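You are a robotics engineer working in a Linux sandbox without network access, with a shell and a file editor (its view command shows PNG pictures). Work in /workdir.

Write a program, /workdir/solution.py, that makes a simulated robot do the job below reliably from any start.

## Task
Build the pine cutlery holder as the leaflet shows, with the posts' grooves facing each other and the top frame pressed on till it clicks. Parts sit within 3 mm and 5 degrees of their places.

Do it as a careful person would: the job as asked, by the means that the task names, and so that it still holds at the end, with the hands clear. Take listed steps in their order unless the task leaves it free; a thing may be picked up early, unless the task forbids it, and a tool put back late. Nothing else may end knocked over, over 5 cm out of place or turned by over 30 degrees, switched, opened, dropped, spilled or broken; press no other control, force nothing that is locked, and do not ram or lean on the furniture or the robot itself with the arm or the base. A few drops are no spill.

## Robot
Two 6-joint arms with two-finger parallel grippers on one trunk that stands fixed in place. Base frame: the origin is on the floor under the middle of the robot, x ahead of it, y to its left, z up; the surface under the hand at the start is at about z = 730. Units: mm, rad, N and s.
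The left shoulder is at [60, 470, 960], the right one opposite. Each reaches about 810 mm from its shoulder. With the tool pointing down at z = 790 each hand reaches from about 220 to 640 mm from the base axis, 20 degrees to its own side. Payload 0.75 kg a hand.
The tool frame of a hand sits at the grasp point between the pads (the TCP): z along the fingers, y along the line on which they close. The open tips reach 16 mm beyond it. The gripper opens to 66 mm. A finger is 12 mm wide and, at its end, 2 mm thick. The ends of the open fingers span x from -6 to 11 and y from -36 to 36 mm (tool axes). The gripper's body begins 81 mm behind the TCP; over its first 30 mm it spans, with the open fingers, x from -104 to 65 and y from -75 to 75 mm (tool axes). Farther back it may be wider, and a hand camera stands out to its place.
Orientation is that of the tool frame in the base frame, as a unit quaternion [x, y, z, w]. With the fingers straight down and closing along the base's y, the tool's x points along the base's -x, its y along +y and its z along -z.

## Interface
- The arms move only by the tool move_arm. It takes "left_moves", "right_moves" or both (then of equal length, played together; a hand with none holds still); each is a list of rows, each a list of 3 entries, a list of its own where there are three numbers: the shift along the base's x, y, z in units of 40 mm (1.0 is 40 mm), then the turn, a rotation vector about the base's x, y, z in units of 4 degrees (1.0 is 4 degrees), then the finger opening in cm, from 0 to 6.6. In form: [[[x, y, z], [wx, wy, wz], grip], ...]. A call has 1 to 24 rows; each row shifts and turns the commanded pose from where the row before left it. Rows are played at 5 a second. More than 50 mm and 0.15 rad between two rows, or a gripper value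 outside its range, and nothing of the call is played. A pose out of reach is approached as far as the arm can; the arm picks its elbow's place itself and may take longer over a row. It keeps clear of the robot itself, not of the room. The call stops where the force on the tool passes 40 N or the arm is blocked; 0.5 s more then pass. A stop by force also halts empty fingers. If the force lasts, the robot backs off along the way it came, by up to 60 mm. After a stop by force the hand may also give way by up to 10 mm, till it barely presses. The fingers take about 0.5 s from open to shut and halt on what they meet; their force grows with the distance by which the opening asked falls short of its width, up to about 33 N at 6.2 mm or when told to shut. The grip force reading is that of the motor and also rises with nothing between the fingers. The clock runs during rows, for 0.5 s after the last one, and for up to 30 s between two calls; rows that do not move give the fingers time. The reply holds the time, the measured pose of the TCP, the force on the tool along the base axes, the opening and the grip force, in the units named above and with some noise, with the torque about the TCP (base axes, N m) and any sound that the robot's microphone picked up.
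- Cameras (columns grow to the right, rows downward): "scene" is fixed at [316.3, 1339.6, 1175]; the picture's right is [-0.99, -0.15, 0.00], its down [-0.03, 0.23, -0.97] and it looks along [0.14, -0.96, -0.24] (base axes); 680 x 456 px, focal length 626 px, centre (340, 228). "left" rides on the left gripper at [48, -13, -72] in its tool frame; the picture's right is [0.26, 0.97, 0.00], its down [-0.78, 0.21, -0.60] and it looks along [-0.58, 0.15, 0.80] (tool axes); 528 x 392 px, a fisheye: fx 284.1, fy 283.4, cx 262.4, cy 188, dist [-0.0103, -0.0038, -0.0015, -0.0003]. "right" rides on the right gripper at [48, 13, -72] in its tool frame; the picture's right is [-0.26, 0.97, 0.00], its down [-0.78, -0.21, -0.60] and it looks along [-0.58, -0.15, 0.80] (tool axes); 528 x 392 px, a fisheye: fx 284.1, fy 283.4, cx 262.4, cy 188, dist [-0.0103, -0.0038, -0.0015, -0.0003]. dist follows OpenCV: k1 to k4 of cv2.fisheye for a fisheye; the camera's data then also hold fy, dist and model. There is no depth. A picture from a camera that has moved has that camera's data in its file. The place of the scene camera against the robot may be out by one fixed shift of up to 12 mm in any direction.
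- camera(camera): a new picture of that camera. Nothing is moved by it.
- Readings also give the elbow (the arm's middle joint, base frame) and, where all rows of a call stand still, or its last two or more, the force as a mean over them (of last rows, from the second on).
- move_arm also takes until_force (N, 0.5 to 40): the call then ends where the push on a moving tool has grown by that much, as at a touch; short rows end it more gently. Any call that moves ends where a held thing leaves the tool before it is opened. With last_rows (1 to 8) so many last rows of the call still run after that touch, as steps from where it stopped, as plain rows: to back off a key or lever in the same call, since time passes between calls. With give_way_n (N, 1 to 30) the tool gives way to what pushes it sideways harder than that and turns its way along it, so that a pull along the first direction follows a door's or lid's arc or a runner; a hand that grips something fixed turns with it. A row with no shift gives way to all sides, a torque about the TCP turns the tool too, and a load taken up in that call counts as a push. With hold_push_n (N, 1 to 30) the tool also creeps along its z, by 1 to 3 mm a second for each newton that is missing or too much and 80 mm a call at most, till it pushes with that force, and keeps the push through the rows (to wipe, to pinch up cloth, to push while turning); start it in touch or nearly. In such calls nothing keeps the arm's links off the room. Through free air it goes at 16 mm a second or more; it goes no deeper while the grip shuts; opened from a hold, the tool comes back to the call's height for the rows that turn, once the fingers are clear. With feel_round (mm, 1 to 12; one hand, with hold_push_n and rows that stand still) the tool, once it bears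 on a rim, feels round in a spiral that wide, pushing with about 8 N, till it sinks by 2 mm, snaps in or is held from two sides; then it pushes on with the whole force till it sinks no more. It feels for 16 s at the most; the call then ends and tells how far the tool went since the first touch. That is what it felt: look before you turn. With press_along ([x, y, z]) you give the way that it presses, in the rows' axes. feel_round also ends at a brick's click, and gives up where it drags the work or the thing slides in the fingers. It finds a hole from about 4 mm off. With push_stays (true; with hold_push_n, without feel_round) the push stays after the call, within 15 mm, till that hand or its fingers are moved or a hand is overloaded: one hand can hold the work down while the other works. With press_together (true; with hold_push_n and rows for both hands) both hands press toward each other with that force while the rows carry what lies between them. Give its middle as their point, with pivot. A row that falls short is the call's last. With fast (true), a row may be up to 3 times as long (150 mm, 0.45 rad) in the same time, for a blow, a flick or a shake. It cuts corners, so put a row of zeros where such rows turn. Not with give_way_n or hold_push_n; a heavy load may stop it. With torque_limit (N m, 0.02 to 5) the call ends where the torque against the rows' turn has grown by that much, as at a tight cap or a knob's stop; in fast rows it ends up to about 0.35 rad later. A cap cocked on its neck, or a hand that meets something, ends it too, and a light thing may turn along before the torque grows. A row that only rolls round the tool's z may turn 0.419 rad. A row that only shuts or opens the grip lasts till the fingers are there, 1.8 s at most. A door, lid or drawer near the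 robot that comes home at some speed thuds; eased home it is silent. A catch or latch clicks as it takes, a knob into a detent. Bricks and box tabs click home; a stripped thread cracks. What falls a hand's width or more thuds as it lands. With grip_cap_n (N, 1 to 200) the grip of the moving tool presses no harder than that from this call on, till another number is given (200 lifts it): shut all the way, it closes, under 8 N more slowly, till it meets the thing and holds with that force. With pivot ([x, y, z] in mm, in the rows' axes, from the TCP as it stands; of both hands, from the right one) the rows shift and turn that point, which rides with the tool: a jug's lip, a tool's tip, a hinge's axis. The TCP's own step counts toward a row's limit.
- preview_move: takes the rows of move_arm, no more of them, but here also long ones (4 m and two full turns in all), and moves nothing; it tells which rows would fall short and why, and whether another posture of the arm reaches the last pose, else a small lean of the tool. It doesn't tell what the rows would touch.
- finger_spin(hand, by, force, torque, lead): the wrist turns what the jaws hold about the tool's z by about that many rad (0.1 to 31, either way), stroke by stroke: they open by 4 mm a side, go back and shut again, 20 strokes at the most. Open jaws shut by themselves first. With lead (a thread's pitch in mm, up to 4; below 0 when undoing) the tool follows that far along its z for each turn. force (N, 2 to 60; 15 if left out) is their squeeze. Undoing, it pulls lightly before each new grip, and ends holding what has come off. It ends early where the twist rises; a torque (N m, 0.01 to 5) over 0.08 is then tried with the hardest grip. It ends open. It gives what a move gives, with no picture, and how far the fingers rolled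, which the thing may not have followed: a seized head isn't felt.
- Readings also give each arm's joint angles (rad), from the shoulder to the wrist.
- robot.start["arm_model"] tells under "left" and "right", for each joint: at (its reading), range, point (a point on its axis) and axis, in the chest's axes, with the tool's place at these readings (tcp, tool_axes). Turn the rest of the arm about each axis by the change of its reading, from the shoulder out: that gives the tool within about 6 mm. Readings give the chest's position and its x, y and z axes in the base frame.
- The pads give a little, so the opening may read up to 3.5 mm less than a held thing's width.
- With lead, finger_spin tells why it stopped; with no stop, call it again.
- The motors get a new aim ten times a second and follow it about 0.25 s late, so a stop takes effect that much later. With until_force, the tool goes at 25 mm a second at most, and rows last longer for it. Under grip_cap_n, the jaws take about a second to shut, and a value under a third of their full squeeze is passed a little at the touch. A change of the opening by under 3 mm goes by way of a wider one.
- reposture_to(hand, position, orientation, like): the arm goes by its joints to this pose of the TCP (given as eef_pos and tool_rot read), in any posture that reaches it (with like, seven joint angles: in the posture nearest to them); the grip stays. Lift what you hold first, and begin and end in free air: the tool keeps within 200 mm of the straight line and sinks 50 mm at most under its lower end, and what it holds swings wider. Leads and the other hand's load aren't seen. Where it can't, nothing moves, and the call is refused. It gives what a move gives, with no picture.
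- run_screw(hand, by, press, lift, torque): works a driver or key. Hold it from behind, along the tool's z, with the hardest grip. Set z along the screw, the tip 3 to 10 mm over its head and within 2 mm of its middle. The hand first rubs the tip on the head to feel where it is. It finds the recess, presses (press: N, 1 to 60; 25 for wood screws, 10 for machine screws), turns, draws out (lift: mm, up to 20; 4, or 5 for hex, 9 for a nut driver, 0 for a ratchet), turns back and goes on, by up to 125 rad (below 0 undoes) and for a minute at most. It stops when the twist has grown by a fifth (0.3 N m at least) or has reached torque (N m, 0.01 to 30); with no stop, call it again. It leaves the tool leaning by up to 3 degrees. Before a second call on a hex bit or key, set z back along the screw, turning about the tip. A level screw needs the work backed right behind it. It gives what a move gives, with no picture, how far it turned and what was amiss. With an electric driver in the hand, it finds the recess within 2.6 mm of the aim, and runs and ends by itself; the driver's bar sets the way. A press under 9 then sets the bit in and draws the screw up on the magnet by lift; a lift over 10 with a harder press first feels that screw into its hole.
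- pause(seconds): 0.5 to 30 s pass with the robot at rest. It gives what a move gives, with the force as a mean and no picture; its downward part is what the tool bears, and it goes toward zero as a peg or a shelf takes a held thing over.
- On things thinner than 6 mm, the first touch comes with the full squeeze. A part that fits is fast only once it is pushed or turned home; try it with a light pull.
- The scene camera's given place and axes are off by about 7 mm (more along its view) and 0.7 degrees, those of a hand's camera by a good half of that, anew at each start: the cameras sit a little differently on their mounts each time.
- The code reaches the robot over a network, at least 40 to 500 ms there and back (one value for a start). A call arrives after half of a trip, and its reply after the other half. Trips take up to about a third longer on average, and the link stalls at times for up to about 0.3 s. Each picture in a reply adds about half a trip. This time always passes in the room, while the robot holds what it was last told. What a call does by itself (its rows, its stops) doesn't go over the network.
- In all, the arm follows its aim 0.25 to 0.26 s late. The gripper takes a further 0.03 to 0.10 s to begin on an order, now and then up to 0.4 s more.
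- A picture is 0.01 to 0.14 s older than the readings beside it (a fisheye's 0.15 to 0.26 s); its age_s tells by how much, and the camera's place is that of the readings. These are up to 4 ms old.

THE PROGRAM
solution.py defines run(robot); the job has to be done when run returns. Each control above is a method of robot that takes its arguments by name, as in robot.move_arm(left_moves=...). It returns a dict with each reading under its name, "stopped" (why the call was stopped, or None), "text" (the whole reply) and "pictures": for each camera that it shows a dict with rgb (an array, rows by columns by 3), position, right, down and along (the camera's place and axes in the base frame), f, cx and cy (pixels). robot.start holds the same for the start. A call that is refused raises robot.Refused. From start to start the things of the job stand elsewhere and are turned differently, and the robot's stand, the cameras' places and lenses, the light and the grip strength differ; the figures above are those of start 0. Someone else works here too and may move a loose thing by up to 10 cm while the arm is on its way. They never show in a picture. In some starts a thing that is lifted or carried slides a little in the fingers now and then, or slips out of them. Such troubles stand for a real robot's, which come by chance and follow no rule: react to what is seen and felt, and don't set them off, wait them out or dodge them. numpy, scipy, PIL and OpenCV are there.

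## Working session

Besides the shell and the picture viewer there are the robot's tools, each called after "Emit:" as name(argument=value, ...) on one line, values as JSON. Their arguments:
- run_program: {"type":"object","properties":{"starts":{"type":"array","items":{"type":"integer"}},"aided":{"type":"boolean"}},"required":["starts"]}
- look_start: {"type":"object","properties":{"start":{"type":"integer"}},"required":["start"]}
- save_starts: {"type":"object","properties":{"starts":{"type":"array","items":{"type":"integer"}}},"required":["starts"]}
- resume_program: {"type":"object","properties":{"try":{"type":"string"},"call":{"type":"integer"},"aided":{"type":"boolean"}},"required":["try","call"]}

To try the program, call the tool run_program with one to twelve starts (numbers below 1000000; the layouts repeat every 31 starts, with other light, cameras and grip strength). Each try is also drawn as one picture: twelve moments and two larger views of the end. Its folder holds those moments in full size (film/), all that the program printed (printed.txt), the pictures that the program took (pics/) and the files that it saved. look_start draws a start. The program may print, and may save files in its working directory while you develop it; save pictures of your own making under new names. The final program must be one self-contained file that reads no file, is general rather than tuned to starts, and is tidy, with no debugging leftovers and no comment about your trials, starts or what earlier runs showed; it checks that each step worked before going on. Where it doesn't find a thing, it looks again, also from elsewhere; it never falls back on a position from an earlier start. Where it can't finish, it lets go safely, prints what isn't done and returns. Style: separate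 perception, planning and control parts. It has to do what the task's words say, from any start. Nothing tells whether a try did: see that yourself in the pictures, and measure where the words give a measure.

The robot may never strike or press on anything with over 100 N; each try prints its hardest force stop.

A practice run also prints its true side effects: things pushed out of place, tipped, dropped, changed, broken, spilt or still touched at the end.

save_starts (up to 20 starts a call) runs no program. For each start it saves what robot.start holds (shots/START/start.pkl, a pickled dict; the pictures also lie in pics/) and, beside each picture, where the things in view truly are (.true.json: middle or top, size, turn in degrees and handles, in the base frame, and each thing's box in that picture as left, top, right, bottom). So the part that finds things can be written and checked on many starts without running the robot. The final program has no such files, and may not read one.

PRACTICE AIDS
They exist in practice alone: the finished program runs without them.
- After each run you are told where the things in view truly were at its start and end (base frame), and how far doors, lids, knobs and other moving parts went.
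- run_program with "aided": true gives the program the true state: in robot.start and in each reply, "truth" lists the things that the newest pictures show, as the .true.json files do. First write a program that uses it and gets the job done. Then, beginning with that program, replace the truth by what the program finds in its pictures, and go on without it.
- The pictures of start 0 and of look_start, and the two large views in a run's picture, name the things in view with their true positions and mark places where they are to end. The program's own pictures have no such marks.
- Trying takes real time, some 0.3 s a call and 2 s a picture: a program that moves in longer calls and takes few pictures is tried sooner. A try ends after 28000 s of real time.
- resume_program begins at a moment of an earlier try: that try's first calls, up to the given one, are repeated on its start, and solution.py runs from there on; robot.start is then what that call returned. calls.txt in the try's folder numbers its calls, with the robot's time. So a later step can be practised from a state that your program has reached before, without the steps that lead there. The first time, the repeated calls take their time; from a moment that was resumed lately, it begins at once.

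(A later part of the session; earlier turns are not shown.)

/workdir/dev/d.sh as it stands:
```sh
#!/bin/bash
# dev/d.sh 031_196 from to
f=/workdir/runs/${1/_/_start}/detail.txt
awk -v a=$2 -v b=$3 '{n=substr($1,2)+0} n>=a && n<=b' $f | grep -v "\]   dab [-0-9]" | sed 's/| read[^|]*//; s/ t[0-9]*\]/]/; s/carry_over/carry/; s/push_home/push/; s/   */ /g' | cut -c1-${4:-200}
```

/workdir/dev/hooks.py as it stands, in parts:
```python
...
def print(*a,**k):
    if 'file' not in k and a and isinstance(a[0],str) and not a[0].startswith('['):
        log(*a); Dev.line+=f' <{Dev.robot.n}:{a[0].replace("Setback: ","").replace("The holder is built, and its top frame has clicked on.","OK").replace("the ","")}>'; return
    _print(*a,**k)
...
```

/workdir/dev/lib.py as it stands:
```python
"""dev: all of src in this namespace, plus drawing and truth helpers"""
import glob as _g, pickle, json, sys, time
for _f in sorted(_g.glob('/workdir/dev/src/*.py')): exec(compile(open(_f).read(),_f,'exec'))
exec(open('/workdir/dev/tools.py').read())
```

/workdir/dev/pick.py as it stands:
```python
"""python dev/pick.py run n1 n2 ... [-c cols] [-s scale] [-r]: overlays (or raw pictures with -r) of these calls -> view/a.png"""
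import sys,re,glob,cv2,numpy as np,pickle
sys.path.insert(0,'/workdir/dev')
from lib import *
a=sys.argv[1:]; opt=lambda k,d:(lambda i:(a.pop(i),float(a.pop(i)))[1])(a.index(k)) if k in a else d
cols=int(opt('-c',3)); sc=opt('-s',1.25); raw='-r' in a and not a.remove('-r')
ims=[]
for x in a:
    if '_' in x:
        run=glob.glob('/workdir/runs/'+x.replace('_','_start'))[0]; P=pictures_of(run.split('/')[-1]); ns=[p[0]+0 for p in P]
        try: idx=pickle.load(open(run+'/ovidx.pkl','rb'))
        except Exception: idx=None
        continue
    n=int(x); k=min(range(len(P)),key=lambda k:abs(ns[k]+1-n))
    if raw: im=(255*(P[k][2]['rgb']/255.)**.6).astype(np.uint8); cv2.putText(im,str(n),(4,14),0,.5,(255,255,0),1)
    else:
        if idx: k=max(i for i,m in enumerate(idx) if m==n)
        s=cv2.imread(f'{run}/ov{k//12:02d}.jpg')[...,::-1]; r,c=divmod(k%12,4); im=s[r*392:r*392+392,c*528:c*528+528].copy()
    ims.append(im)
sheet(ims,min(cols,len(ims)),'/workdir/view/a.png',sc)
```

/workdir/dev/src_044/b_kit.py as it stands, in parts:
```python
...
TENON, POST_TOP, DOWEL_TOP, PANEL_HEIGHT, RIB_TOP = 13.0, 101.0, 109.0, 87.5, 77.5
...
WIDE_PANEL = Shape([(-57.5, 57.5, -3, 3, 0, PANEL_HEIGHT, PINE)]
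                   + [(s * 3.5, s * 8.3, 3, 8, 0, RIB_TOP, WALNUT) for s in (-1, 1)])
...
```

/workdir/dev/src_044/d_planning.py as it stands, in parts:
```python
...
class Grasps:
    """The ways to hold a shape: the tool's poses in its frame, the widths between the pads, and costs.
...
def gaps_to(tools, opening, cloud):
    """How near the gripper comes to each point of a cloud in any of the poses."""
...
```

```bash
cd /workdir/dev; cat src/b_kit.py; cat src/d_planning.py
```

```text
# ======================================================================================
# The kit's and the gripper's shapes
# ======================================================================================

PINE, WALNUT, GREY = 1, 2, 3
TABLE_Z, BOARD_THICKNESS, BASE_THICKNESS = 730.0, 8.0, 20.0
HOLE_X, HOLE_Y = 62.0, 37.0
TENON, POST_TOP, DOWEL_TOP, PANEL_HEIGHT, RIB_TOP = 13.0, 101.0, 109.0, 87.5, 77.5


class Shape:
    """A rigid thing made of boxes (x0, x1, y0, y1, z0, z1, material), as the cameras see it.

    Its edges are sampled as points with directions, grouped in short runs; its faces as spots with
    a material. Round holes add rings of edge; blanks are boxes that hide things but show no edges.
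    """

    def __init__(self, boxes, step=2.0, rings=(), blanks=()):
        self.low, self.high = self.corners(boxes)
        self.materials = np.array([box[6] for box in boxes])
        lines = self.straight_edges(step) + [self.ring(*ring) for ring in rings]
        self.points = np.concatenate([points for points, _ in lines])
        self.directions = np.concatenate([directions for _, directions in lines])
        self.line = np.concatenate([np.full(len(points), k) for k, (points, _) in enumerate(lines)])
        bits = np.concatenate([np.arange(len(points)) // (4 if np.ptp(directions, axis=0).max() == 0 else 2)
                               for points, directions in lines])
        self.run = np.unique(self.line * 1000 + bits, return_inverse=True)[1]
        self.spots, self.spot_materials = self.face_spots(4 * step)
        self.low, self.high = self.corners(list(boxes) + list(blanks))
        self.skin = self.skin_points()
        self.size = np.linalg.norm(self.skin[:, :2], axis=1).max()

    @staticmethod
    def corners(boxes):
        spans = np.array([box[:6] for box in boxes], float).reshape(-1, 3, 2)
        return spans.min(2), spans.max(2)

    def material_at(self, points):
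        inside = ((points[:, None] > self.low) & (points[:, None] < self.high)).all(2)
        return (inside * self.materials).max(1)

    def straight_edges(self, step):
        """The pieces of the boxes' edges along which the surface folds or changes its material."""
        lines = []
        for a, along in enumerate(np.eye(3)):
            first, second = np.roll(along, 1), np.roll(along, 2)
            places = {(u, v) for low, high in zip(self.low, self.high)
                      for u in (low @ first, high @ first) for v in (low @ second, high @ second)}
            stations = np.arange(self.low[:, a].min() + .513 * step, self.high[:, a].max() - .3 * step, step)
            for u, v in sorted(places):
                points = u * first + v * second + stations[:, None] * along
                around = np.array([self.material_at(points + .05 * (i * first + j * second))
                                   for i in (-1, 1) for j in (-1, 1)])
                solid = (around > 0).sum(0)
                shows = (solid % 2 == 1) | ((solid == 2) & (2 * around.max(0) != around.sum(0)))
                if shows.sum() > 1:
                    lines.append((points[shows], np.tile(along, (shows.sum(), 1))))
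        return lines

    @staticmethod
    def ring(centre, radius):
        angles = np.arange(20) * np.pi / 10
        outward = np.c_[np.cos(angles), np.sin(angles), 0 * angles]
        return np.array(centre) + radius * outward, np.cross(Z, outward)

    def face_spots(self, step):
        spots, materials = [], []
        for low, high, material in zip(self.low, self.high, self.materials):
            counts = np.maximum(1, np.round((high - low) / step)).astype(int)
            grids = [low[a] + (np.arange(counts[a]) + .5) / counts[a] * (high[a] - low[a]) for a in range(3)]
            for a, face in [(a, face) for a in range(3) for face in (low[a] - .02, high[a] + .02)]:
                points = np.array(list(itertools.product(*[[face] if b == a else grids[b] for b in range(3)])))
                points = points[(self.material_at(points) == 0) & (points[:, 2] > 0)]
                spots.append(points)
                materials.append(np.full(len(points), material))
        return np.concatenate(spots), np.concatenate(materials)

    def skin_points(self, step=8.0):
        """A coarse lattice on the boxes' faces, for keeping clear of them."""
        points = []
        for low, high in zip(self.low, self.high):
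            lattice = np.array(list(itertools.product(*[np.linspace(a, b, int(2 + (b - a) / step)) for a, b in zip(low, high)])))
            points.append(lattice[((lattice == low) | (lattice == high)).any(1)])
        points = np.concatenate(points)
        return points[np.unique(np.round(points / 6), axis=0, return_index=True)[1]]

    def hides(self, eye, points):
        """Which points (in this shape's frame) it hides from the eye."""
        rays = points - eye
        rays[np.abs(rays) < 1e-9] = 1e-9
        first, second = (self.low + .08 - eye) / rays[:, None], (self.high - .08 - eye) / rays[:, None]
        enter, leave = np.minimum(first, second).max(2), np.maximum(first, second).min(2)
        return ((enter < leave) & (enter < 1) & (leave > 0)).any(1)

    def distance(self, points):
        """How far the points (in this shape's frame) are from it."""
        gaps = np.maximum(0, np.maximum(self.low - points[:, None], points[:, None] - self.high))
        return np.sqrt((gaps ** 2).sum(2).min(1))


def holed_base(half=5.7):
    x0, x1, y0, y1 = HOLE_X - half, HOLE_X + half, HOLE_Y - half, HOLE_Y + half
    slabs = [(-80, 80, -y0, y0), (-80, 80, y1, 55), (-80, 80, -55, -y1)]
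    slabs += [(u, v, s * y0, s * y1) for s in (-1, 1) for u, v in ((-80, -x1), (-x0, x0), (x1, 80))]
    return [slab + (0, BASE_THICKNESS, PINE) for slab in slabs] + [(-80, 80, -55, 55, 0, 6, PINE)]


BASE = Shape(holed_base())
# A post's grooves open to its own +x and +y.
POST = Shape([box + (TENON, POST_TOP, WALNUT) for box in
              ((-9, 3.9, -9, 3.9), (3.9, 9, -9, -3.5), (-9, -3.5, 3.9, 9), (3.5, 9, 3.5, 9))]
             + [(-5, 5, -5, 5, 0, TENON, PINE)], step=1.5, blanks=[(-4, 4, -4, 4, POST_TOP, DOWEL_TOP)])
# A wide panel's ribs stand out to its own +y.
WIDE_PANEL = Shape([(-57.5, 57.5, -3, 3, 0, PANEL_HEIGHT, PINE)]
                   + [(s * 3.5, s * 8.3, 3, 8, 0, RIB_TOP, WALNUT) for s in (-1, 1)])
NARROW_PANEL = Shape([(-32.5, 32.5, -3, 3, 0, PANEL_HEIGHT, PINE)])
FRAME = Shape([box + (0, 10, WALNUT) for s in (-1, 1) for box in ((-73, 73, s * 27, s * 47), (s * 53, s * 73, -27, 27))]
              + [(-6, 6, -27, 27, 0, 28, WALNUT)],
              rings=[((i * HOLE_X, j * HOLE_Y, 10), 4.0) for i in (-1, 1) for j in (-1, 1)])

# How the kit comes packed: each part's shape and its (x, y, yaw) on its board.
POST_RACK = [(POST, x, -85, yaw * DEG) for x, yaw in ((-100, 90), (-34, 0), (32, -90), (98, 90))] \
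    + [(WIDE_PANEL, 0, y, np.pi) for y in (0, 85)]
PANEL_RACK = [(NARROW_PANEL, -75, y, 0) for y in (-85, 0, 85)]


def board_with(rack):
    holders = []
    for shape, x, y, _ in rack:
        half_x, half_y, top = {POST: (13, 13, 21), WIDE_PANEL: (50, 10, 26), NARROW_PANEL: (39, 10, 26)}[shape]
        holders.append((x - half_x, x + half_x, y - half_y, y + half_y, BOARD_THICKNESS, top))
    shape = Shape([(-145, 145, -135, 135, 0, BOARD_THICKNESS, GREY)], step=4.0, blanks=holders)
    free = shape.distance(shape.spots + 4 * Z) > 3
    shape.spots, shape.spot_materials = shape.spots[free], shape.spot_materials[free]
    shape.skin = shape.skin[shape.skin[:, 2] > 20]
    return shape


POST_BOARD, PANEL_BOARD = board_with(POST_RACK), board_with(PANEL_RACK)


Gate = collections.namedtuple('Gate', 'height play depth')


class Place:
    """Where a part belongs.

    Its slots are the part's right poses there, and its mates the points of the part's foot that enter
    the fit. On their way down they pass gates, each with a height above the slot, a play along the part's
    x and y, and a depth at which it is surely passed. The stops are the heights just above each gate,
    and one just within the last.
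    """

    def __init__(self, name, shape, slots, mates, gates, clicks=False):
        self.name, self.shape, self.slots, self.clicks = name, shape, slots, clicks
        self.mates = np.array([(x, y, 0.0) for x, y in mates])
        self.gates = [Gate(height, np.array(play), depth) for height, play, depth in gates]
        self.mouth = self.gates[-1].height
        self.stops = [gate.height + 3.5 for gate in self.gates] + [self.mouth - 3]
        self.hover = self.stops[0]


def slots_at(x, y, z, *yaws):
    return [upright(x, y, z, yaw * DEG) for yaw in yaws]


def ends(half):
    return [(-half, 0), (half, 0)]


CORNERS = ((-1, -1), (1, -1), (1, 1), (-1, 1))
POST_FOOT, POST_HEIGHT, DOWEL = BASE_THICKNESS - TENON, POST_TOP - TENON, DOWEL_TOP - POST_TOP
ANY = 9.0       # the play along an axis that a gate leaves free
INTO_HOLE = [(TENON, (.75, .75), 3)]
BETWEEN_POSTS = [(POST_HEIGHT + DOWEL, (1.8, ANY), 2.2), (POST_HEIGHT, (2.4, .55), 4)]
BETWEEN_RIBS = [(PANEL_HEIGHT, (1.5, ANY), 2.2), (RIB_TOP, (ANY, .55), 4)]
# The leaflet's steps, each with the places on the base that it fills.
LEAFLET = [
    [Place('corner post', POST, slots_at(i * HOLE_X, j * HOLE_Y, POST_FOOT, 90 * k), [(0, 0)], INTO_HOLE)
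     for k, (i, j) in enumerate(CORNERS)],
    [Place('wide panel', WIDE_PANEL, slots_at(0, j * HOLE_Y, BASE_THICKNESS, 90 + 90 * j), ends(55.5), BETWEEN_POSTS) for j in (-1, 1)],
    [Place('end panel', NARROW_PANEL, slots_at(i * HOLE_X, 0, BASE_THICKNESS, 90, -90), ends(30.5), BETWEEN_POSTS) for i in (-1, 1)],
    [Place('divider', NARROW_PANEL, slots_at(0, 0, BASE_THICKNESS, 90, -90), ends(31), BETWEEN_RIBS)],
    [Place('top frame', FRAME, slots_at(0, 0, BASE_THICKNESS + POST_HEIGHT, 0, 180),
           [(i * HOLE_X, j * HOLE_Y) for i, j in CORNERS], [(DOWEL, (1.4, 1.4), 2.2)], clicks=True)]]
# The places on the boards, for a part that has to be put back.
PACKING = {shape: Place('part to put back', shape, [], mates, gates) for shape, mates, gates in (
    (POST, [(0, 0)], INTO_HOLE), (WIDE_PANEL, ends(30), [(18, (ANY, .55), 4)]),
    (NARROW_PANEL, ends(30.5), [(18, (.8, .55), 4)]), (FRAME, [(0, 0)], [(DOWEL, (ANY, ANY), 2.2)]))}

# A finger in the tool frame, with y counted outward from its pad: convex pieces, and the straight
# edges that its own hand's camera sees against the background.
FINGER_PIECES = [
    np.array([(-1.5, 0, 16), (8, 0, 16), (8.5, 2, 16), (-1.5, 2, 16), (-26, 7, -53), (-26, 30, -50), (17, 5.5, -38), (19.7, 26, -39)]),
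    np.array([(x, y, z) for x, z in ((14, -35), (21, -38), (26.5, -46), (26.5, -60), (14, -60)) for y in (6, 30)]),
    np.array(list(itertools.product((-26, 24), (7, 30), (-53, -81))))]
FINGER_EDGES = [((-1.05, 0, 16.07), (-26.12, 6.97, -52.64)), ((7.81, 0, 16.2), (-1.75, -.1, 15.87)),
                ((8.54, 1.9, 16.72), (19.7, 26.23, -38.98))]
PADS = pose(8 * Z)
# The rest of the gripper: its body with the bracket, and the camera.
HAND_PIECES = [np.array(list(itertools.product((-45, 45), (-75, 75), (-81, -111)))),
               np.array(list(itertools.product((-125, -45), (-35, 35), (-81, -135)))),
               np.array(list(itertools.product((-35, 35), (-35, 35), (-111, -230)))),
               np.array(list(itertools.product((35, 70), (-32, 32), (-66, -111))))]


def gripper_pieces(opening):
    fingers = [(piece + Y * opening / 2) * (1, s, 1) for piece in FINGER_PIECES for s in (-1, 1)]
    return fingers, HAND_PIECES


@functools.cache
def gripper_faces(opening):
    """The gripper's convex pieces as their faces' planes, the fingers' first."""
    return [np.unique(ConvexHull(piece).equations.round(3), axis=0) for piece in sum(gripper_pieces(opening), [])]


@functools.cache
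def gripper_points(opening):
    return np.concatenate([between_corners(piece, 5) for piece in sum(gripper_pieces(opening), [])])


def fingers_hide(eye, points, opening, margin=1.0):
    """Which points (in the tool frame) the fingers hide from the eye, or nearly."""
    rays, hidden = points - eye, np.zeros(len(points), bool)
    ends = 1 - 3 * margin / np.linalg.norm(rays, axis=1)
    for faces in gripper_faces(round(2 * opening) / 2)[:2 * len(FINGER_PIECES)]:
        rates = rays @ faces[:, :3].T
        crossings = (margin - faces[:, :3] @ eye - faces[:, 3]) / (rates + 1e-12)
        hidden |= np.where(rates < 0, crossings, 0).max(1) < np.minimum(np.where(rates > 0, crossings, 1).min(1), ends)
    return hidden


def finger_outline(opening):
    """Points on both fingers' edges, the edges' directions, and a point inside the finger of each."""
    shares = np.linspace(.15, .85, 16)[:, None]
    edges = [(np.array([*edge, (0, 12, -25)]) + Y * opening / 2) * (1, s, 1) for edge in FINGER_EDGES for s in (-1, 1)]
    return (np.concatenate([a + shares * (b - a) for a, b, _ in edges]),
            np.repeat([(b - a) / np.linalg.norm(b - a) for a, b, _ in edges], len(shares), axis=0),
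            np.repeat([inside for _, _, inside in edges], len(shares), axis=0))


def between_corners(piece, count):
    """Points on the lines between all corners of a convex piece."""
    first, second = np.triu_indices(len(piece), 1)
    shares = np.linspace(0, 1, count)[:, None, None]
    return (piece[first] * shares + piece[second] * (1 - shares)).reshape(-1, 3)


# ======================================================================================
# Planning
# ======================================================================================

JOINT_LOW, JOINT_HIGH = np.array([-2.9, -1.7, .57, -2.9, .45, -2.9]), np.array([2.9, 1.19, 2.9, 2.9, 2.1, 2.9])
EASY_REACH, HOPELESS = 585.0, 12.0
DAB_LIFT = 26.0                                     # how far the command goes up between two tries at a fit
TRAVEL_Z = TABLE_Z + POST_FOOT + DOWEL_TOP + 25     # whatever travels stays above this height
FINGER_ROOM = 11.0                                  # between an open finger and the part that it takes
STAND_X, STAND_Z = 162.0, 865.0                     # the front and the top of the robot's own stand


def reaches(side, tools):
    joints = joints_for(side, tools)
    return ((joints > JOINT_LOW) & (joints < JOINT_HIGH)).all(-1)


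def strain(wrist):
    """The cost of having the wrist that far from the shoulder."""
    distance = np.linalg.norm(wrist, axis=-1)
    return (np.maximum(0, distance - 560) / 40) ** 2 + np.maximum(0, distance - 586) / 3


def capped(cost):
    """A cost that grows ever more slowly, up to that of what cannot be done."""
    return HOPELESS - HOPELESS / (1 + cost / HOPELESS)


def lifted(side, tool, height):
    """The tool raised, and drawn in towards the shoulder where the arm would not reach otherwise."""
    wrist = wrist_of(side, raised(tool, height))
    limit, out = max(EASY_REACH, np.linalg.norm(wrist_of(side, tool))), np.linalg.norm(wrist[:2])
    excess = max(0, out - np.sqrt(limit ** 2 - wrist[2] ** 2))
    return pose((*(-wrist[:2] * excess / out), height)) @ tool
< truncated lines 284-410 >
...SIDES]
        things += [(place, carry(self.scene.pose(self.kit.base) @ place.slots[0], place.shape.skin)) for place in places]
        return np.concatenate([cloud for _, cloud in things]), np.repeat([owner for owner, _ in things], [len(cloud) for _, cloud in things])

    def in_room(self, tools, opening, swing=0.0):
        """Whether the gripper is clear of the table, of what stands behind the work, and of the robot's stand."""
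        x, _, z = carry(tools, gripper_points(opening)).reshape(-1, 3).T
        height = z - TABLE_Z
        return (height.min() > 2 and (x - self.back < np.where(height < 90, 45, 75 + .5 * height)).all()
                and (x[z < STAND_Z] > STAND_X + 12 + swing).all())

    def blockers(self, side, tools, opening, obstacles, margin=5.0, swing=18.0):
        """What is in the gripper's way in these poses and as it rises from the first and the last; None is the room."""
        tools = np.array(list(tools) + [lifted(side, tools[end], height) for end in {0, len(tools) - 1} for height in (20, 45, 75)])
        cloud, owners = obstacles
        return set(owners[gaps_to(tools, opening, cloud) < margin]) | (set() if self.in_room(tools, opening, swing) else {None})

    # ---- transfers

    def pick_costs(self, side, part):
        """The cost of taking the part with each of its grasps, and how it is best tipped for that."""
        grasps = GRASPS[part.shape]
        racked = part.shape is not POST and part.parent in self.kit.boards
        tippings, extras = (np.array(column) for column in zip(*TIPPINGS[:None if racked else 1]))
        tools = self.scene.pose(part) @ tippings[:, None] @ grasps.tools
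        clear = raised(tools, grasps.lift_out)
        costs = np.where(reaches(side, tools) & reaches(side, clear), extras[:, None] + strain(wrist_of(side, clear)), np.inf)
        penalties = [self.penalty((part, side, kind)) for kind in grasps.kinds]
        return grasps.costs + penalties + costs.min(0), tippings[costs.argmin(0)]

    def transfers(self, part, place):
        """All that the arms can reach, cheapest first."""
        options, base = [], self.kit.base
        for side, slot in itertools.product(SIDES, place.slots):
            tools = self.scene.pose(base) @ slot @ GRASPS[part.shape].tools
            high, (picks, tippings) = raised(tools, place.hover), self.pick_costs(side, part)
            twist = np.abs(joints_for(side, high)[:, 5]) + np.abs(joints_for(side, self.scene.pose(part) @ GRASPS[part.shape].tools)[:, 5])
            costs = picks + strain(wrist_of(side, high)) + .02 * twist ** 2
            options += [Transfer(side, part, base, place, slot, index, costs[index], tippings[index])
                        for index in np.flatnonzero(reaches(side, tools) & reaches(side, raised(high, DAB_LIFT - 10)) & np.isfinite(costs))]
        return sorted(options, key=lambda transfer: transfer.cost)

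    def is_free(self, transfer, obstacles, absent):
        if transfer.blockers is None:
            side, opening = transfer.side, opening_for(transfer.width)
            transfer.blockers = (self.blockers(side, [self.scene.pose(transfer.part) @ transfer.pickup], opening, obstacles, swing=0)
                                 | self.blockers(side, [self.scene.pose(transfer.holder) @ transfer.slot @ transfer.grasp], opening, obstacles))
        return transfer.blockers <= absent

    def plan_transfer(self):
        """The first of the cheapest sequence of transfers for the leaflet's present step, or None."""
        places = self.kit.steps_left()[0]
        parts, obstacles = self.kit.spare(places[0].shape), self.obstacles(places)
        options = {pair: self.transfers(*pair) for pair in itertools.product(parts, places)}

        @functools.cache
        def finish(taken, empty):
            outcomes = [(HOPELESS * len(empty) * (1 + .1 * len(empty)), None)]
            for part, place in [(part, place) for part, place in options if part not in taken and place in empty]:
                absent = taken | empty | {part}
                transfer = next((option for option in options[part, place] if self.is_free(option, obstacles, absent)), None)
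                if transfer:
                    far = np.linalg.norm(carry(self.scene.pose(self.kit.base), transfer.slot[:3, 3]) - SHOULDER[transfer.side])
                    cost = capped(transfer.cost) * (1 + .1 * len(empty)) - 3e-4 * far * len(empty)
                    outcomes.append((cost + finish(taken | {part}, empty - {place})[0], transfer))
            return min(outcomes, key=lambda outcome: outcome[0])

        return finish(frozenset(), frozenset(places))[1]

    # ---- bringing the base within reach

    def awkwardness(self, bases, rest):
        """For each pose of the base, about what the next transfer would cost, and a share of those after it."""
        total = np.zeros(len(bases))
        for number, places in enumerate(self.kit.steps_left()):
            parts = self.kit.spare(places[0].shape)
            costs = np.full((len(parts), len(places), len(bases)), np.inf)
            for side in SIDES if parts else ():
                picks = np.array([self.pick_costs(side, part)[0] for part in parts])
                useful = picks.min(0) < min(picks.min(1).max() + 3, HOPELESS)
                for k, slot in [(k, slot) for k, place in enumerate(places) for slot in place.slots if useful.any()]:
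                    tools = raised(slot, places[k].hover) @ GRASPS[places[k].shape].tools[useful]
                    wrists = carry(bases, tools[:, :3, 3] - HAND * tools[:, :3, 2]) - SHOULDER[side]
                    backward = ((tools[:, :3, 0] @ bases[:, :2, :3].transpose(0, 2, 1)) * wrists[..., :2]).sum(2) > 350
                    costs[:, k] = np.minimum(costs[:, k], (picks[:, None, useful] + strain(wrists) + 9 * backward).min(2))
            orders = np.array(list(itertools.permutations(range(len(parts)), len(places))))
            if len(orders):
                chosen = capped(costs)[orders, np.arange(len(places))]
                total += (.12 * chosen.sum(1) if number else rest * chosen.sum(1) + (1 - rest) * chosen.min(1)).min(0)
        for count, dead_end in self.dead_ends:
            if count == len(self.kit.filled):
                total += HOPELESS * (np.linalg.norm(carry(bases, BASE_RIM) - carry(dead_end, BASE_RIM), axis=2).max(1) < 25)
        return total

    def shun(self):
        """Notes that the next part cannot be fitted with the base where it is."""
        self.dead_ends.append((len(self.kit.filled), self.scene.pose(self.kit.base)))

    def crowding(self, bases):
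        """The cost of the base coming near a board or the ends of the room."""
        rims = carry(bases, BASE_RIM)
        gaps = [(np.abs(carry(invert(self.scene.pose(board)), rims)[..., :2]) - BOARD_CORNERS[2, :2]).max(2).min(1) - 7
                for board in self.kit.boards] + [rims[..., 0].min(1) - self.front, self.back - rims[..., 0].max(1)]
        return .01 * (np.minimum(gaps, 0) ** 2).sum(0)

    def slides(self, effort, count=200):
        """The ways along which the base could slide to better poses, and what each would gain."""
        base = self.scene.pose(self.kit.base)
        steps = np.array(list(itertools.product(range(-180, 181, 12), range(-96, 97, 8), range(-168, 169, 12))), float)

        def moved(steps):
            bases = np.tile(base, steps.shape[:-1] + (1, 1))
            bases[..., :3, :3] = about_z(steps[..., 2] * DEG) @ base[:3, :3]
            bases[..., :2, 3] += steps[..., :2]
            return bases

        steps = steps[self.crowding(moved(steps)) < 1]
        gains = (self.awkwardness(base[None], .5) - self.awkwardness(moved(steps), .5) - self.crowding(moved(steps))
                 - effort - np.abs(steps) @ (.001, .001, .004))
        best = np.argsort(-gains)[:(gains > 0).sum()]
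        best = best[np.unique((len(best) * np.linspace(0, 1, count, endpoint=False) ** 3).astype(int))] if len(best) else best
        shares = np.linspace(0, 1, 9)[:, None]
        bulges = np.array(list(itertools.product((0, 18, 36), (0, -18, 18, -36, 36), [0])))[:, None] * np.sin(np.pi * shares) ** .5
        ways = moved(steps[best, None, None] * shares + bulges)
        squeezes = self.crowding(ways.reshape(-1, 4, 4)).reshape(ways.shape[:3]).max(2) - self.crowding(base[None])
        squeezes = 2 * np.maximum(squeezes, 0) + .003 * np.abs(bulges).sum(2).max(1)
        return ways[np.arange(len(best)), squeezes.argmin(1)], gains[best] - squeezes.min(1)

    def plan_slide(self, effort):
        """A fitted part to slide the base by, as a transfer to its own place, and the base's way; or None."""
        ways, gains = self.slides(effort)
        ways, gains, options = ways[gains > 0], gains[gains > 0], []
        cloud, owners = obstacles = self.obstacles()
        aside = np.isin(owners, self.scene.family(self.kit.base), invert=True)
        for side, (place, part) in itertools.product(SIDES, self.kit.filled.items() if len(ways) else ()):
            picks = self.pick_costs(side, part)[0] + .5 * (part.shape is POST)
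            for index in np.flatnonzero(picks < 6):
                handle = Transfer(side, part, self.kit.base, place, self.kit.slots[part], index, picks[index])
                tools = ways @ handle.slot @ handle.grasp
                steady = np.abs(np.diff(joints_for(side, tools), axis=1)).max((1, 2)) < 1
                merits = (gains - .15 * (handle.cost + strain(wrist_of(side, tools)).max(1))) * steady * reaches(side, raised(tools, 20)).all(1)
                options += [(merits[k], handle, ways[k]) for k in np.argsort(-merits)[:3] if merits[k] > 0]
        for _, handle, way in sorted(options, key=lambda option: -option[0]):
            if self.is_free(handle, obstacles, {handle.part}) and not self.blockers(
                    handle.side, way @ handle.slot @ handle.grasp, opening_for(handle.width), (cloud[aside], owners[aside]), 10):
                return handle, way
        return None

    def push_by(self, push, obstacles):
        """The arm and the tool's poses for a push, or None if no arm can make it."""
        base, options = self.scene.pose(self.kit.base), []
        for side, swing, lean in itertools.product(SIDES, range(-150, 151, 30), range(-30, 41, 10)):
            tools = push.tools(base, bearing(side, base[:3, 3]) + swing * DEG, lean * DEG)
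            if reaches(side, tools).all():
                options.append(((lean / 25) ** 2 + (swing / 120) ** 2 + strain(wrist_of(side, tools)).max(), side, tools))
        others = tuple(column[obstacles[1] != self.kit.base] for column in obstacles)
        return next(((side, tools) for _, side, tools in sorted(options, key=lambda option: option[0])
                     if not self.blockers(side, tools, 0.0, others, margin=10)), None)

    def plan_push(self, depth=4, beam=50, effort=.4):
        """The first push of the best short series, with its arm and poses; None if the base is best left alone."""
        motions = np.array([push.motion[1:] for push in PUSHES])
        points = np.array([push.point for push in PUSHES])
        bases, spent, firsts = self.scene.pose(self.kit.base)[None], np.zeros(1), None
        stay, merits = (self.awkwardness(bases, .1) + self.crowding(bases))[0], np.full(len(PUSHES), np.inf)
        for _ in range(depth):
            paths = (bases[:, None, None] @ motions).reshape(-1, 4, 4, 4)
            far = np.min([np.linalg.norm((carry(bases, points) - SHOULDER[side])[..., :2], axis=2) for side in SIDES], axis=0)
            spent = (spent[:, None] + effort + (np.maximum(0, far - 640) / 30) ** 2).ravel() \
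                + self.crowding(paths.reshape(-1, 4, 4)).reshape(-1, 4).max(1)
            bases, firsts = paths[:, -1], np.arange(len(PUSHES)) if firsts is None else np.repeat(firsts, len(PUSHES))
            order = np.argsort(spent)
            cells = np.round(np.c_[bases[:, :2, 3] / 8, bases[:, :2, 0] * 10][order])
            keep = order[np.unique(cells, axis=0, return_index=True)[1]]
            keep = keep[spent[keep] < stay]
            if not len(keep):
                break
            totals = spent[keep] + self.awkwardness(bases[keep], .1)
            np.minimum.at(merits, firsts[keep], totals)
            keep = keep[np.argsort(totals)[:beam]]
            bases, spent, firsts = bases[keep], spent[keep], firsts[keep]
        obstacles, merits = self.obstacles(), merits + [self.penalty(push.kind) for push in PUSHES]
        for index in np.argsort(merits)[:(merits < stay - effort).sum()]:
            way = self.push_by(PUSHES[index], obstacles)
            if way:
                return PUSHES[index], *way
        return None


class Aim:
    """Where to try a fit next, given that the pictures may be a little off and which tries were blocked.

    A miss is the part's shift and turn from its seat. Guesses at the pictures' error are in x, y and yaw.
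    """

    LEVEL = [0, 1, 5]

    def __init__(self, place):
        self.place, self.play = place, np.min([gate.play for gate in place.gates], axis=0)
        scale = np.repeat((1, 2.2, 4), (350, 400, 250))[:, None] * (*(.25 + .2 * self.play), .25 / max(np.abs(place.mates).max(), 30))
        self.guesses = np.random.default_rng(1).normal(size=scale.shape) * scale
        self.weights, self.point, self.tolerance = np.ones(len(scale)), np.zeros(3), .7

    def at(self, height):
        return np.array([*self.point[:2], height, 0, 0, self.point[2]])

    def shares(self, errors, play):
        """How far each mate is off as a share of the play."""
        mates = self.place.mates[:, 1::-1] * (-1, 1)
        return np.abs((errors[..., None, :2] + errors[..., None, 2:] * mates) / play).max(-1)

    @staticmethod
    def chance(shares, blur):
        return 1 / (1 + np.exp(np.clip((shares - 1) / blur, -30, 30)))

    def allows(self, gate, miss):
        """Whether the part is lined up well enough to try the gate. Each no makes the next yes easier."""
        good = max(self.shares(miss[self.LEVEL] - self.point, gate.play).max(), np.abs(miss[3:5]).max() / (2 * DEG)) < self.tolerance
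        self.tolerance += .08 * (not good)
        return good

    def blocked_at(self, gate, before, after):
        """Learns from a blocked try. The mate that caught is likely the one that came to rest nearest the gate."""
        errors = before[self.LEVEL] - self.guesses
        caught = np.exp(-np.abs(carry(nudge(after), self.place.mates)[:, 2] - gate.height) / .8) + 1e-6
        caught /= caught.sum()
        self.weights *= 1 - .85 * self.chance(self.shares(errors, gate.play), .3) @ caught
        if gate.play[1] == ANY:
            self.weights *= 1 + .6 * np.sign(errors[:, 0]) * (np.sign(self.place.mates[:, 0]) @ caught)
        tries = np.r_[np.zeros((1, 3)), self.guesses[::3]]
        chances = self.chance(self.shares(tries[:, None] - self.guesses, self.play).max(-1), .35)
        self.point, self.tolerance = tries[(chances @ self.weights).argmax()], .8
```

```bash
cd /workdir/dev; sed -n 30,165p src/d_planning.py
```

```text
    """The tool raised, and drawn in towards the shoulder where the arm would not reach otherwise."""
    wrist = wrist_of(side, raised(tool, height))
    limit, out = max(EASY_REACH, np.linalg.norm(wrist_of(side, tool))), np.linalg.norm(wrist[:2])
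    excess = max(0, out - np.sqrt(limit ** 2 - wrist[2] ** 2))
    return pose((*(-wrist[:2] * excess / out), height)) @ tool


def view_of(side, target, swing, distance, hang):
    """A pose from which the hand's camera sees a point in the part of its picture that the fingers leave free."""
    ahead = carry(camera_mount(side), distance * np.array([0, -.24, .97]))
    heading = bearing(side, target) + swing - SIGN[side] * 15 * DEG
    tools = [hand_pose(target, heading, lean * DEG) @ pose(-ahead) for lean in range(0, 36, 5)]
    tools = [lifted(side, tool, max(0, TRAVEL_Z + hang - tool[2, 3])) for tool in tools]
    return min(tools, key=lambda tool: strain(wrist_of(side, tool)))


class Grasps:
    """The ways to hold a shape: the tool's poses in its frame, the widths between the pads, and costs.

    Each is given by the point at which the tool's axis meets the shape's top, the headings, how deep
    the fingertips go, and the width. All come with every lean that the part allows. A grasp costs
    more if the hand's camera has neither of the part's lower corners in view. Grasps of one kind have the
    same heading and about the same lean.
    """

    def __init__(self, ways, most_lean, lift_out, corner=0.0, blindness=1.0):
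        options = [(hand_pose(point, heading * DEG, lean * DEG) @ pose((-2, 0, depth - 16)), width,
                    (lean / 25) ** 2 * (1 if lean > 0 else 1.5) + extra, heading + round(lean / 15))
                   for point, headings, depth, width, extra in ways for heading in headings
                   for lean in range(-30, most_lean + 1, 5)]
        self.tools, self.widths, self.costs, self.kinds = (np.array(column) for column in zip(*options))
        self.lift_out = lift_out
        if corner:
            rays = np.array([carry(invert(tool), np.outer((-1, 1), corner * X)) for tool in self.tools]) - camera_mount('left')[:3, 3]
            angles = np.sort(np.arctan2(-rays[..., 0], rays[..., 2]), axis=1) / DEG
            self.costs += np.minimum(blindness * np.maximum(0, np.abs(angles - 12) - 6) / 6 + (0, .4), blindness).min(1)


GRASPS = {POST: Grasps([((0, 0, 86), (0, 90, 180, 270), 16, 18, 0)], 45, 20, 3),
          WIDE_PANEL: Grasps([((x, 0, PANEL_HEIGHT), (0, 180), 26, 6, abs(x) / 200) for x in (-37, -27, 27, 37)], 30, 25, 57.5, 4),
          NARROW_PANEL: Grasps([((x, 0, PANEL_HEIGHT), (0, 180), 26, 6, abs(x) / 200) for x in (-11, 0, 11)], 30, 25, 32.5),
          FRAME: Grasps([((0, 0, 28), (90, 270), 21, 12, 0), ((0, 0, 28), (0, 180), 13, 54, .5)], 30, 12)}


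def opening_for(width):
    return min(66.0, width + 2 * FINGER_ROOM)


def gaps_to(tools, opening, cloud):
    """How near the gripper comes to each point of a cloud in any of the poses."""
    local = (cloud - tools[:, None, :3, 3]) @ tools[:, :3, :3]
    near = (np.abs(local - (-25, 0, -105)) < (115, 90, 135)).all(2)
    gaps = np.full(near.shape, np.inf)
    gaps[near] = np.min([(local[near] @ faces[:, :3].T + faces[:, 3]).max(1) for faces in gripper_faces(opening)], axis=0)
    return gaps.min(0)


# A panel that is hard to reach can be tipped in its rack: the turns of the grasp in its frame, and their costs.
TIPPINGS = [(pose(), 0.0)] + [(pose(rotation=about(0, sign * 3 * DEG)) @ pose(70 * Z) @ pose(rotation=about(0, sign * more * DEG)) @ pose(-70 * Z), cost)
                              for more, cost in ((0, 1.5), (3, 4.0)) for sign in (-1, 1)]


class Transfer:
    """One way to take a part to a place: by which arm, with which grasp, into which slot of which holder.

    The tool comes to the part in the pose `pickup`, which is the grasp unless the part is tipped.
    """

    def __init__(self, side, part, holder, place, slot, index, cost, tipping=pose()):
        self.side, self.part, self.holder, self.place, self.slot, self.cost = side, part, holder, place, slot, cost
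        self.grasp, self.width = GRASPS[part.shape].tools[index], GRASPS[part.shape].widths[index]
        self.pickup, self.kind = tipping @ self.grasp, (part, side, GRASPS[part.shape].kinds[index])
        self.blockers = self.origin = None

    def turn_back(self):
        """Makes this a transfer to where the part was taken from."""
        self.place, (self.holder, self.slot) = PACKING[self.part.shape], self.origin


class Push:
    """A push with the shut fingertips against a side of the base, and how the base should go under it."""

    GYRATION, TIP_RADIUS, TIP_HEIGHT, RUN_UP = 70.0, 8.0, 11.0, 12.0

    def __init__(self, normal, depth, offset, length):
        self.normal, self.kind = normal, (*normal, offset)
        self.point = -depth * normal + offset * np.cross(Z, normal)
        lever = np.cross(self.point, normal)[2] / self.GYRATION
        travel = length / (1 + lever ** 2) / 4
        half = upright(0, 0, 0, travel * lever / self.GYRATION / 2)
        self.motion = np.array([np.linalg.matrix_power(half @ pose(travel * normal) @ half, k) for k in range(5)])

    def track(self, base):
        """Where the fingers' axis passes the height of the base's top, from the run-up to the end."""
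        centre = self.point - self.TIP_RADIUS * self.normal + BASE_THICKNESS * Z
        return np.r_[[carry(base, centre - self.RUN_UP * self.normal)], carry(base @ self.motion, centre[None])[:, 0]]

    def tools(self, base, heading, lean):
        tips = 16 - (BASE_THICKNESS - self.TIP_HEIGHT - 5 * np.sin(abs(lean))) / np.cos(lean)
        return np.array([hand_pose(point, heading, lean) @ pose((-3, 0, -tips)) for point in self.track(base)])


PUSHES = [Push(sign * normal, depth, offset, length)
          for normal, depth, offsets in ((X, 80, (-42, -20, 0, 20, 42)), (Y, 55, (-66, -42, -20, 0, 20, 42, 66)))
          for sign in (-1, 1) for offset in offsets for length in (15, 30, 55, 90)]
BASE_RIM = np.array([(x, y, 0) for x in np.linspace(-80, 80, 9) for y in np.linspace(-55, 55, 7) if abs(x) == 80 or abs(y) == 55])
BOARD_CORNERS = np.array([(145 * i, 135 * j, 0) for i, j in CORNERS])


class Planner:
    """Chooses transfers and pushes for the kit as it stands.

    The strip of table that the boards and the base cover at first is the room to work in: in front of
    it the table may end, and behind it other things stand.
    """

    def __init__(self, kit):
        self.kit, self.scene = kit, kit.scene
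        covered = np.concatenate([carry(self.scene.pose(board), BOARD_CORNERS) for board in kit.boards]
                                 + [carry(self.scene.pose(kit.base), BASE_RIM)])
        self.front, self.back = max(covered[:, 0].min(), STAND_X + 43), covered[:, 0].max()
        self.dead_ends, self.failures = [], collections.Counter()

    def penalty(self, kind):
        """The cost of a kind of transfer or push having failed before; once may have been chance."""
        return 2 * max(self.failures[kind] - 1, 0)

    # ---- keeping clear

    def obstacles(self, places=()):
        """A cloud of points on all that stands on the table or is to fill the places, and each point's owner."""
        things = [(body, carry(self.scene.pose(body), body.shape.skin)) for body in self.scene.bodies() if body.parent not in SIDES]
        things += [(place, carry(self.scene.pose(self.kit.base) @ place.slots[0], place.shape.skin)) for place in places]
        return np.concatenate([cloud for _, cloud in things]), np.repeat([owner for owner, _ in things], [len(cloud) for _, cloud in things])

    def in_room(self, tools, opening, swing=0.0):
```

```bash
cd /workdir; for r in 044_249 044_269 044_272; do echo $r; dev/d.sh $r 0 999 200 | grep -A6 "== wide" | grep -E "== wide|shut|Setback"; done; python dev/pick.py 044_253 194 242 -c 2 -s 1.5
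```

```text
044_249
[234] == wide panel left part 5 lean 10 at [-33. 0. 78.] slot [ 0. 37.] cost 1.9 tip [0. 0. 0.]
[245] shut 4.8 33.3
[283] == wide panel left part 6 lean -30 at [24. 0. 78.] slot [ 0. -37.] cost 3.2 tip [0. 0. 0.]
[291] shut 9.5 32.8
[291] Setback: the fingers shut to 9.5 mm on the wide panel.
[308] == wide panel left part 6 lean -30 at [24. 0. 78.] slot [ 0. -37.] cost 3.2 tip [0. 0. 0.]
[315] shut 9.8 33.1
[315] Setback: the fingers shut to 9.8 mm on the wide panel.
[332] == wide panel right part 5 lean 0 at [-25. 0. 78.] slot [ 0. 37.] cost 0.1 tip [0. 0. 0.]
[339] shut 4.9 33.0
[359] == wide panel left part 6 lean 5 at [34. 0. 78.] slot [ 0. -37.] cost 1.1 tip [0. 0. 0.]
[368] shut 4.9 32.5
044_269
[306] == wide panel left part 5 lean -30 at [24. 0. 78.] slot [ 0. 37.] cost 3.2 tip [0. 0. 0.]
[315] shut 9.8 31.1
[315] Setback: the fingers shut to 9.8 mm on the wide panel.
[332] == wide panel left part 5 lean -30 at [24. 0. 78.] slot [ 0. 37.] cost 3.2 tip [0. 0. 0.]
[345] shut 10.1 31.2
[362] == wide panel left part 6 lean -30 at [24. 0. 78.] slot [ 0. 37.] cost 3.2 tip [0. 0. 0.]
[370] shut 9.7 30.9
[370] Setback: the fingers shut to 9.7 mm on the wide panel.
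[387] == wide panel left part 6 lean -30 at [24. 0. 78.] slot [ 0. 37.] cost 3.2 tip [0. 0. 0.]
[397] shut 4.8 31.0
[474] == wide panel left part 5 lean -30 at [24. 0. 78.] slot [ 0. -37.] cost 5.1 tip [0. 0. 0.]
[483] shut 9.6 31.0
[483] Setback: the fingers shut to 9.6 mm on the wide panel.
[500] == wide panel left part 5 lean 30 at [20. 0. 80.] slot [ 0. -37.] cost 5.5 tip [0. 0. 0.]
[509] shut 5.0 30.9
044_272
[221] == wide panel left part 5 lean 5 at [-34. 0. 78.] slot [ 0. 37.] cost 0.4 tip [0. 0. 0.]
[231] shut 4.8 32.8
[265] == wide panel left part 6 lean -30 at [24. 0. 78.] slot [ 0. -37.] cost 4.0 tip [0. 0. 0.]
[275] shut 9.6 33.1
[275] Setback: the fingers shut to 9.6 mm on the wide panel.
[291] == wide panel left part 6 lean -30 at [24. 0. 78.] slot [ 0. -37.] cost 3.4 tip [0. 0. 0.]
[301] shut 10.0 33.0
[301] Setback: the fingers shut to 10.0 mm on the wide panel.
[317] == wide panel left part 6 lean 10 at [33. 0. 78.] slot [ 0. -37.] cost 3.8 tip [-2.95 0. 0.52]
[331] shut 5.3 33.2
[407] == wide panel right part 5 lean 0 at [25. 0. 78.] slot [ 0. 37.] cost 0.1 tip [0. 0. 0.]
[413] shut 4.9 32.9
```

View /workdir/view/a.png

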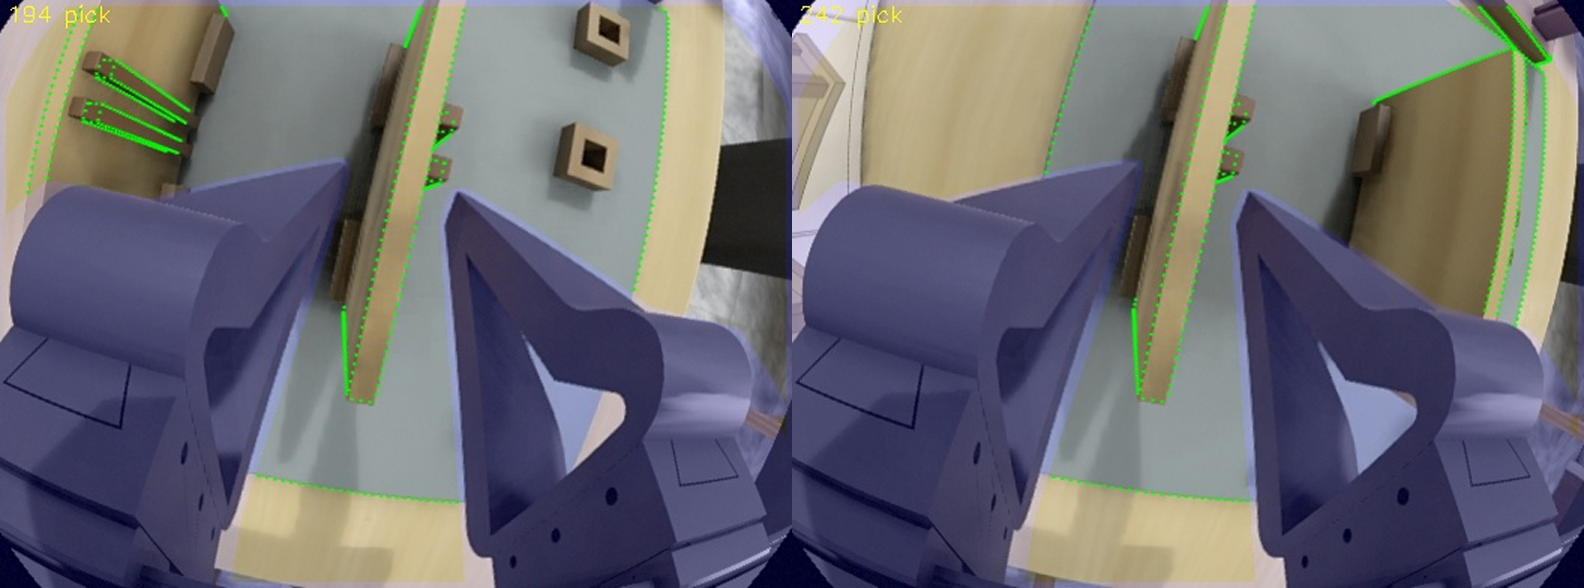

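```bash
cd /workdir/dev; cat > t48.py <<'EOF'
from lib import *
ribs = WIDE_PANEL.points[WIDE_PANEL.points[:,1] > 4]
for x in (-37,-32,-27,27,32,37):
    g = Grasps([((x, 0, PANEL_HEIGHT), (0,), 26, 6, abs(x) / 200)], 30, 25, 57.5, 4)
    print(x, 'gap ', ' '.join('%5.1f' % gaps_to(t[None], 6.0, ribs).min() for t in g.tools))
    print(x, 'cost', ' '.join('%5.1f' % c for c in g.costs))
EOF
python t48.py; python t47.py "wide panel" 042 044; cat t21.py
```

```text
-37 gap   14.3  15.5  16.5  17.3  17.9  18.2  18.3  18.2  17.9  17.3  16.4  13.8  11.5
-37 cost   6.3   5.2   2.9   0.7   0.4   0.2   0.2   0.2   1.4   3.5   4.8   5.2   5.6
-32 gap   11.0  11.9  12.6  13.2  13.5  13.7  13.6  13.4  13.0  12.3  11.4   9.2   7.0
-32 cost   6.3   4.0   1.7   0.7   0.4   0.2   0.2   0.7   2.7   4.5   4.8   5.2   5.6
-27 gap    7.7   8.3   8.8   9.0   9.2   9.1   8.9   8.6   8.0   7.3   6.4   4.4   3.0
-27 cost   5.3   2.8   1.1   0.7   0.4   0.2   0.1   2.0   4.0   4.5   4.8   5.1   5.1
27 gap    1.5   2.2   3.4   4.9   7.3   8.6   9.3   9.9  10.3  10.6  10.7  10.6  10.4
27 cost   2.7   4.2   5.1   4.7   4.4   4.2   4.1   4.2   3.1   1.5   1.2   1.5   2.0
32 gap    4.2   5.7   7.3   9.6  12.1  13.6  14.3  14.8  15.1  15.2  15.1  14.8  14.3
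32 cost   3.7   5.2   5.1   4.7   4.4   4.2   4.2   3.8   2.2   0.9   1.2   1.6   2.0
37 gap    7.8   9.9  11.7  14.1  17.0  18.5  19.2  19.6  19.8  19.7  19.4  18.9  18.2
37 cost   4.6   5.7   5.1   4.7   4.4   4.2   4.2   2.8   1.2   0.9   1.2   1.6   2.0
(-30, 27, 'away') 0X 0X 0X 0X 0X 3 3 4 0X 0X 0X 5 0X 0X 0X
(-30, 37, 'away') 4
(0, -37, 'away') 7
(0, -27, 'away') 2 2 3
(0, -27, 'cam') 4 2 6 5 9 2 1 2 1
(5, -37, 'away') 3 4 3 2 2 2 2 5 3
(5, -37, 'cam') 2 2 4 6b1
(10, -37, 'away') 1 6 4 3
(10, -37, 'cam') 5 3 6
(10, -27, 'away') 5
(15, -37, 'away') 5
(20, 27, 'away') 3 4 5
(25, -37, 'cam') 20b5 48b10X 36b12X 61b12X 6b1
(25, 27, 'away') 4
(30, -37, 'cam') 3
(30, -27, 'cam') 23b7
from lib import *
rng=np.random.default_rng(int(sys.argv[1]))
fb=lambda b:f'({b[0,3]:.0f},{b[1,3]:.0f},{yaw_of(b)/DEG:.0f})'
for st in (map(int,sys.argv[2:]) if sys.argv[2:] else range(31)):
    S,K=true_kit(st); P=Planner(K); t=time.time(); s=f'{st:2d} '; fails=0; worst=0
    while K.steps_left() and fails<3:
        for n in range(8):
            if not K.filled and (r:=P.plan_push()):
                push,side,tools=r; m=push.motion[-1]
                K.base.local=K.base.local@upright(*(m[:2,3]*rng.normal(.9,.1)+rng.normal(0,2,2)),0,yaw_of(m)*rng.normal(1,.2)+rng.normal(0,.04)); s+=f'P{side[0]}{lean_of(tools[0])} '
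            elif K.filled and (r:=P.plan_slide(1+n)):
                h,way=r; sl=upright(*h.slot[:3,3]); K.base.local=way[-1]@sl@upright(*rng.normal(0,1.5,2),0,rng.choice([-1,1])*(.12 if h.part.shape is POST else .02))@invert(sl); s+=f'[S{h.side[0]}{lean_of(h.grasp)}{h.place.name[0]}{fb(way[-1])}] '
            else: break
        x=P.plan_transfer()
        if not x: s+='NONE '; P.shun(); fails+=1; continue
        s+=f'{x.place.name[0]}{x.side[0]}{lean_of(x.grasp)}'+(f'g{-np.sign(x.grasp[0,0])*(x.grasp[0,3]-10*x.grasp[0,2]+2*x.grasp[0,0]):.0f}' if x.place.name[0]=='w' else '')+(f'T{np.linalg.norm(offset(x.grasp,x.pickup)[3:])/DEG:.0f} ' if not np.allclose(x.grasp,x.pickup) else ' '); K.settle(x.place,x.slot,x.part); worst=max(worst,x.cost)
    print(s,f'worst {worst:.1f} ({time.time()-t:.0f}s)',flush=True)
```

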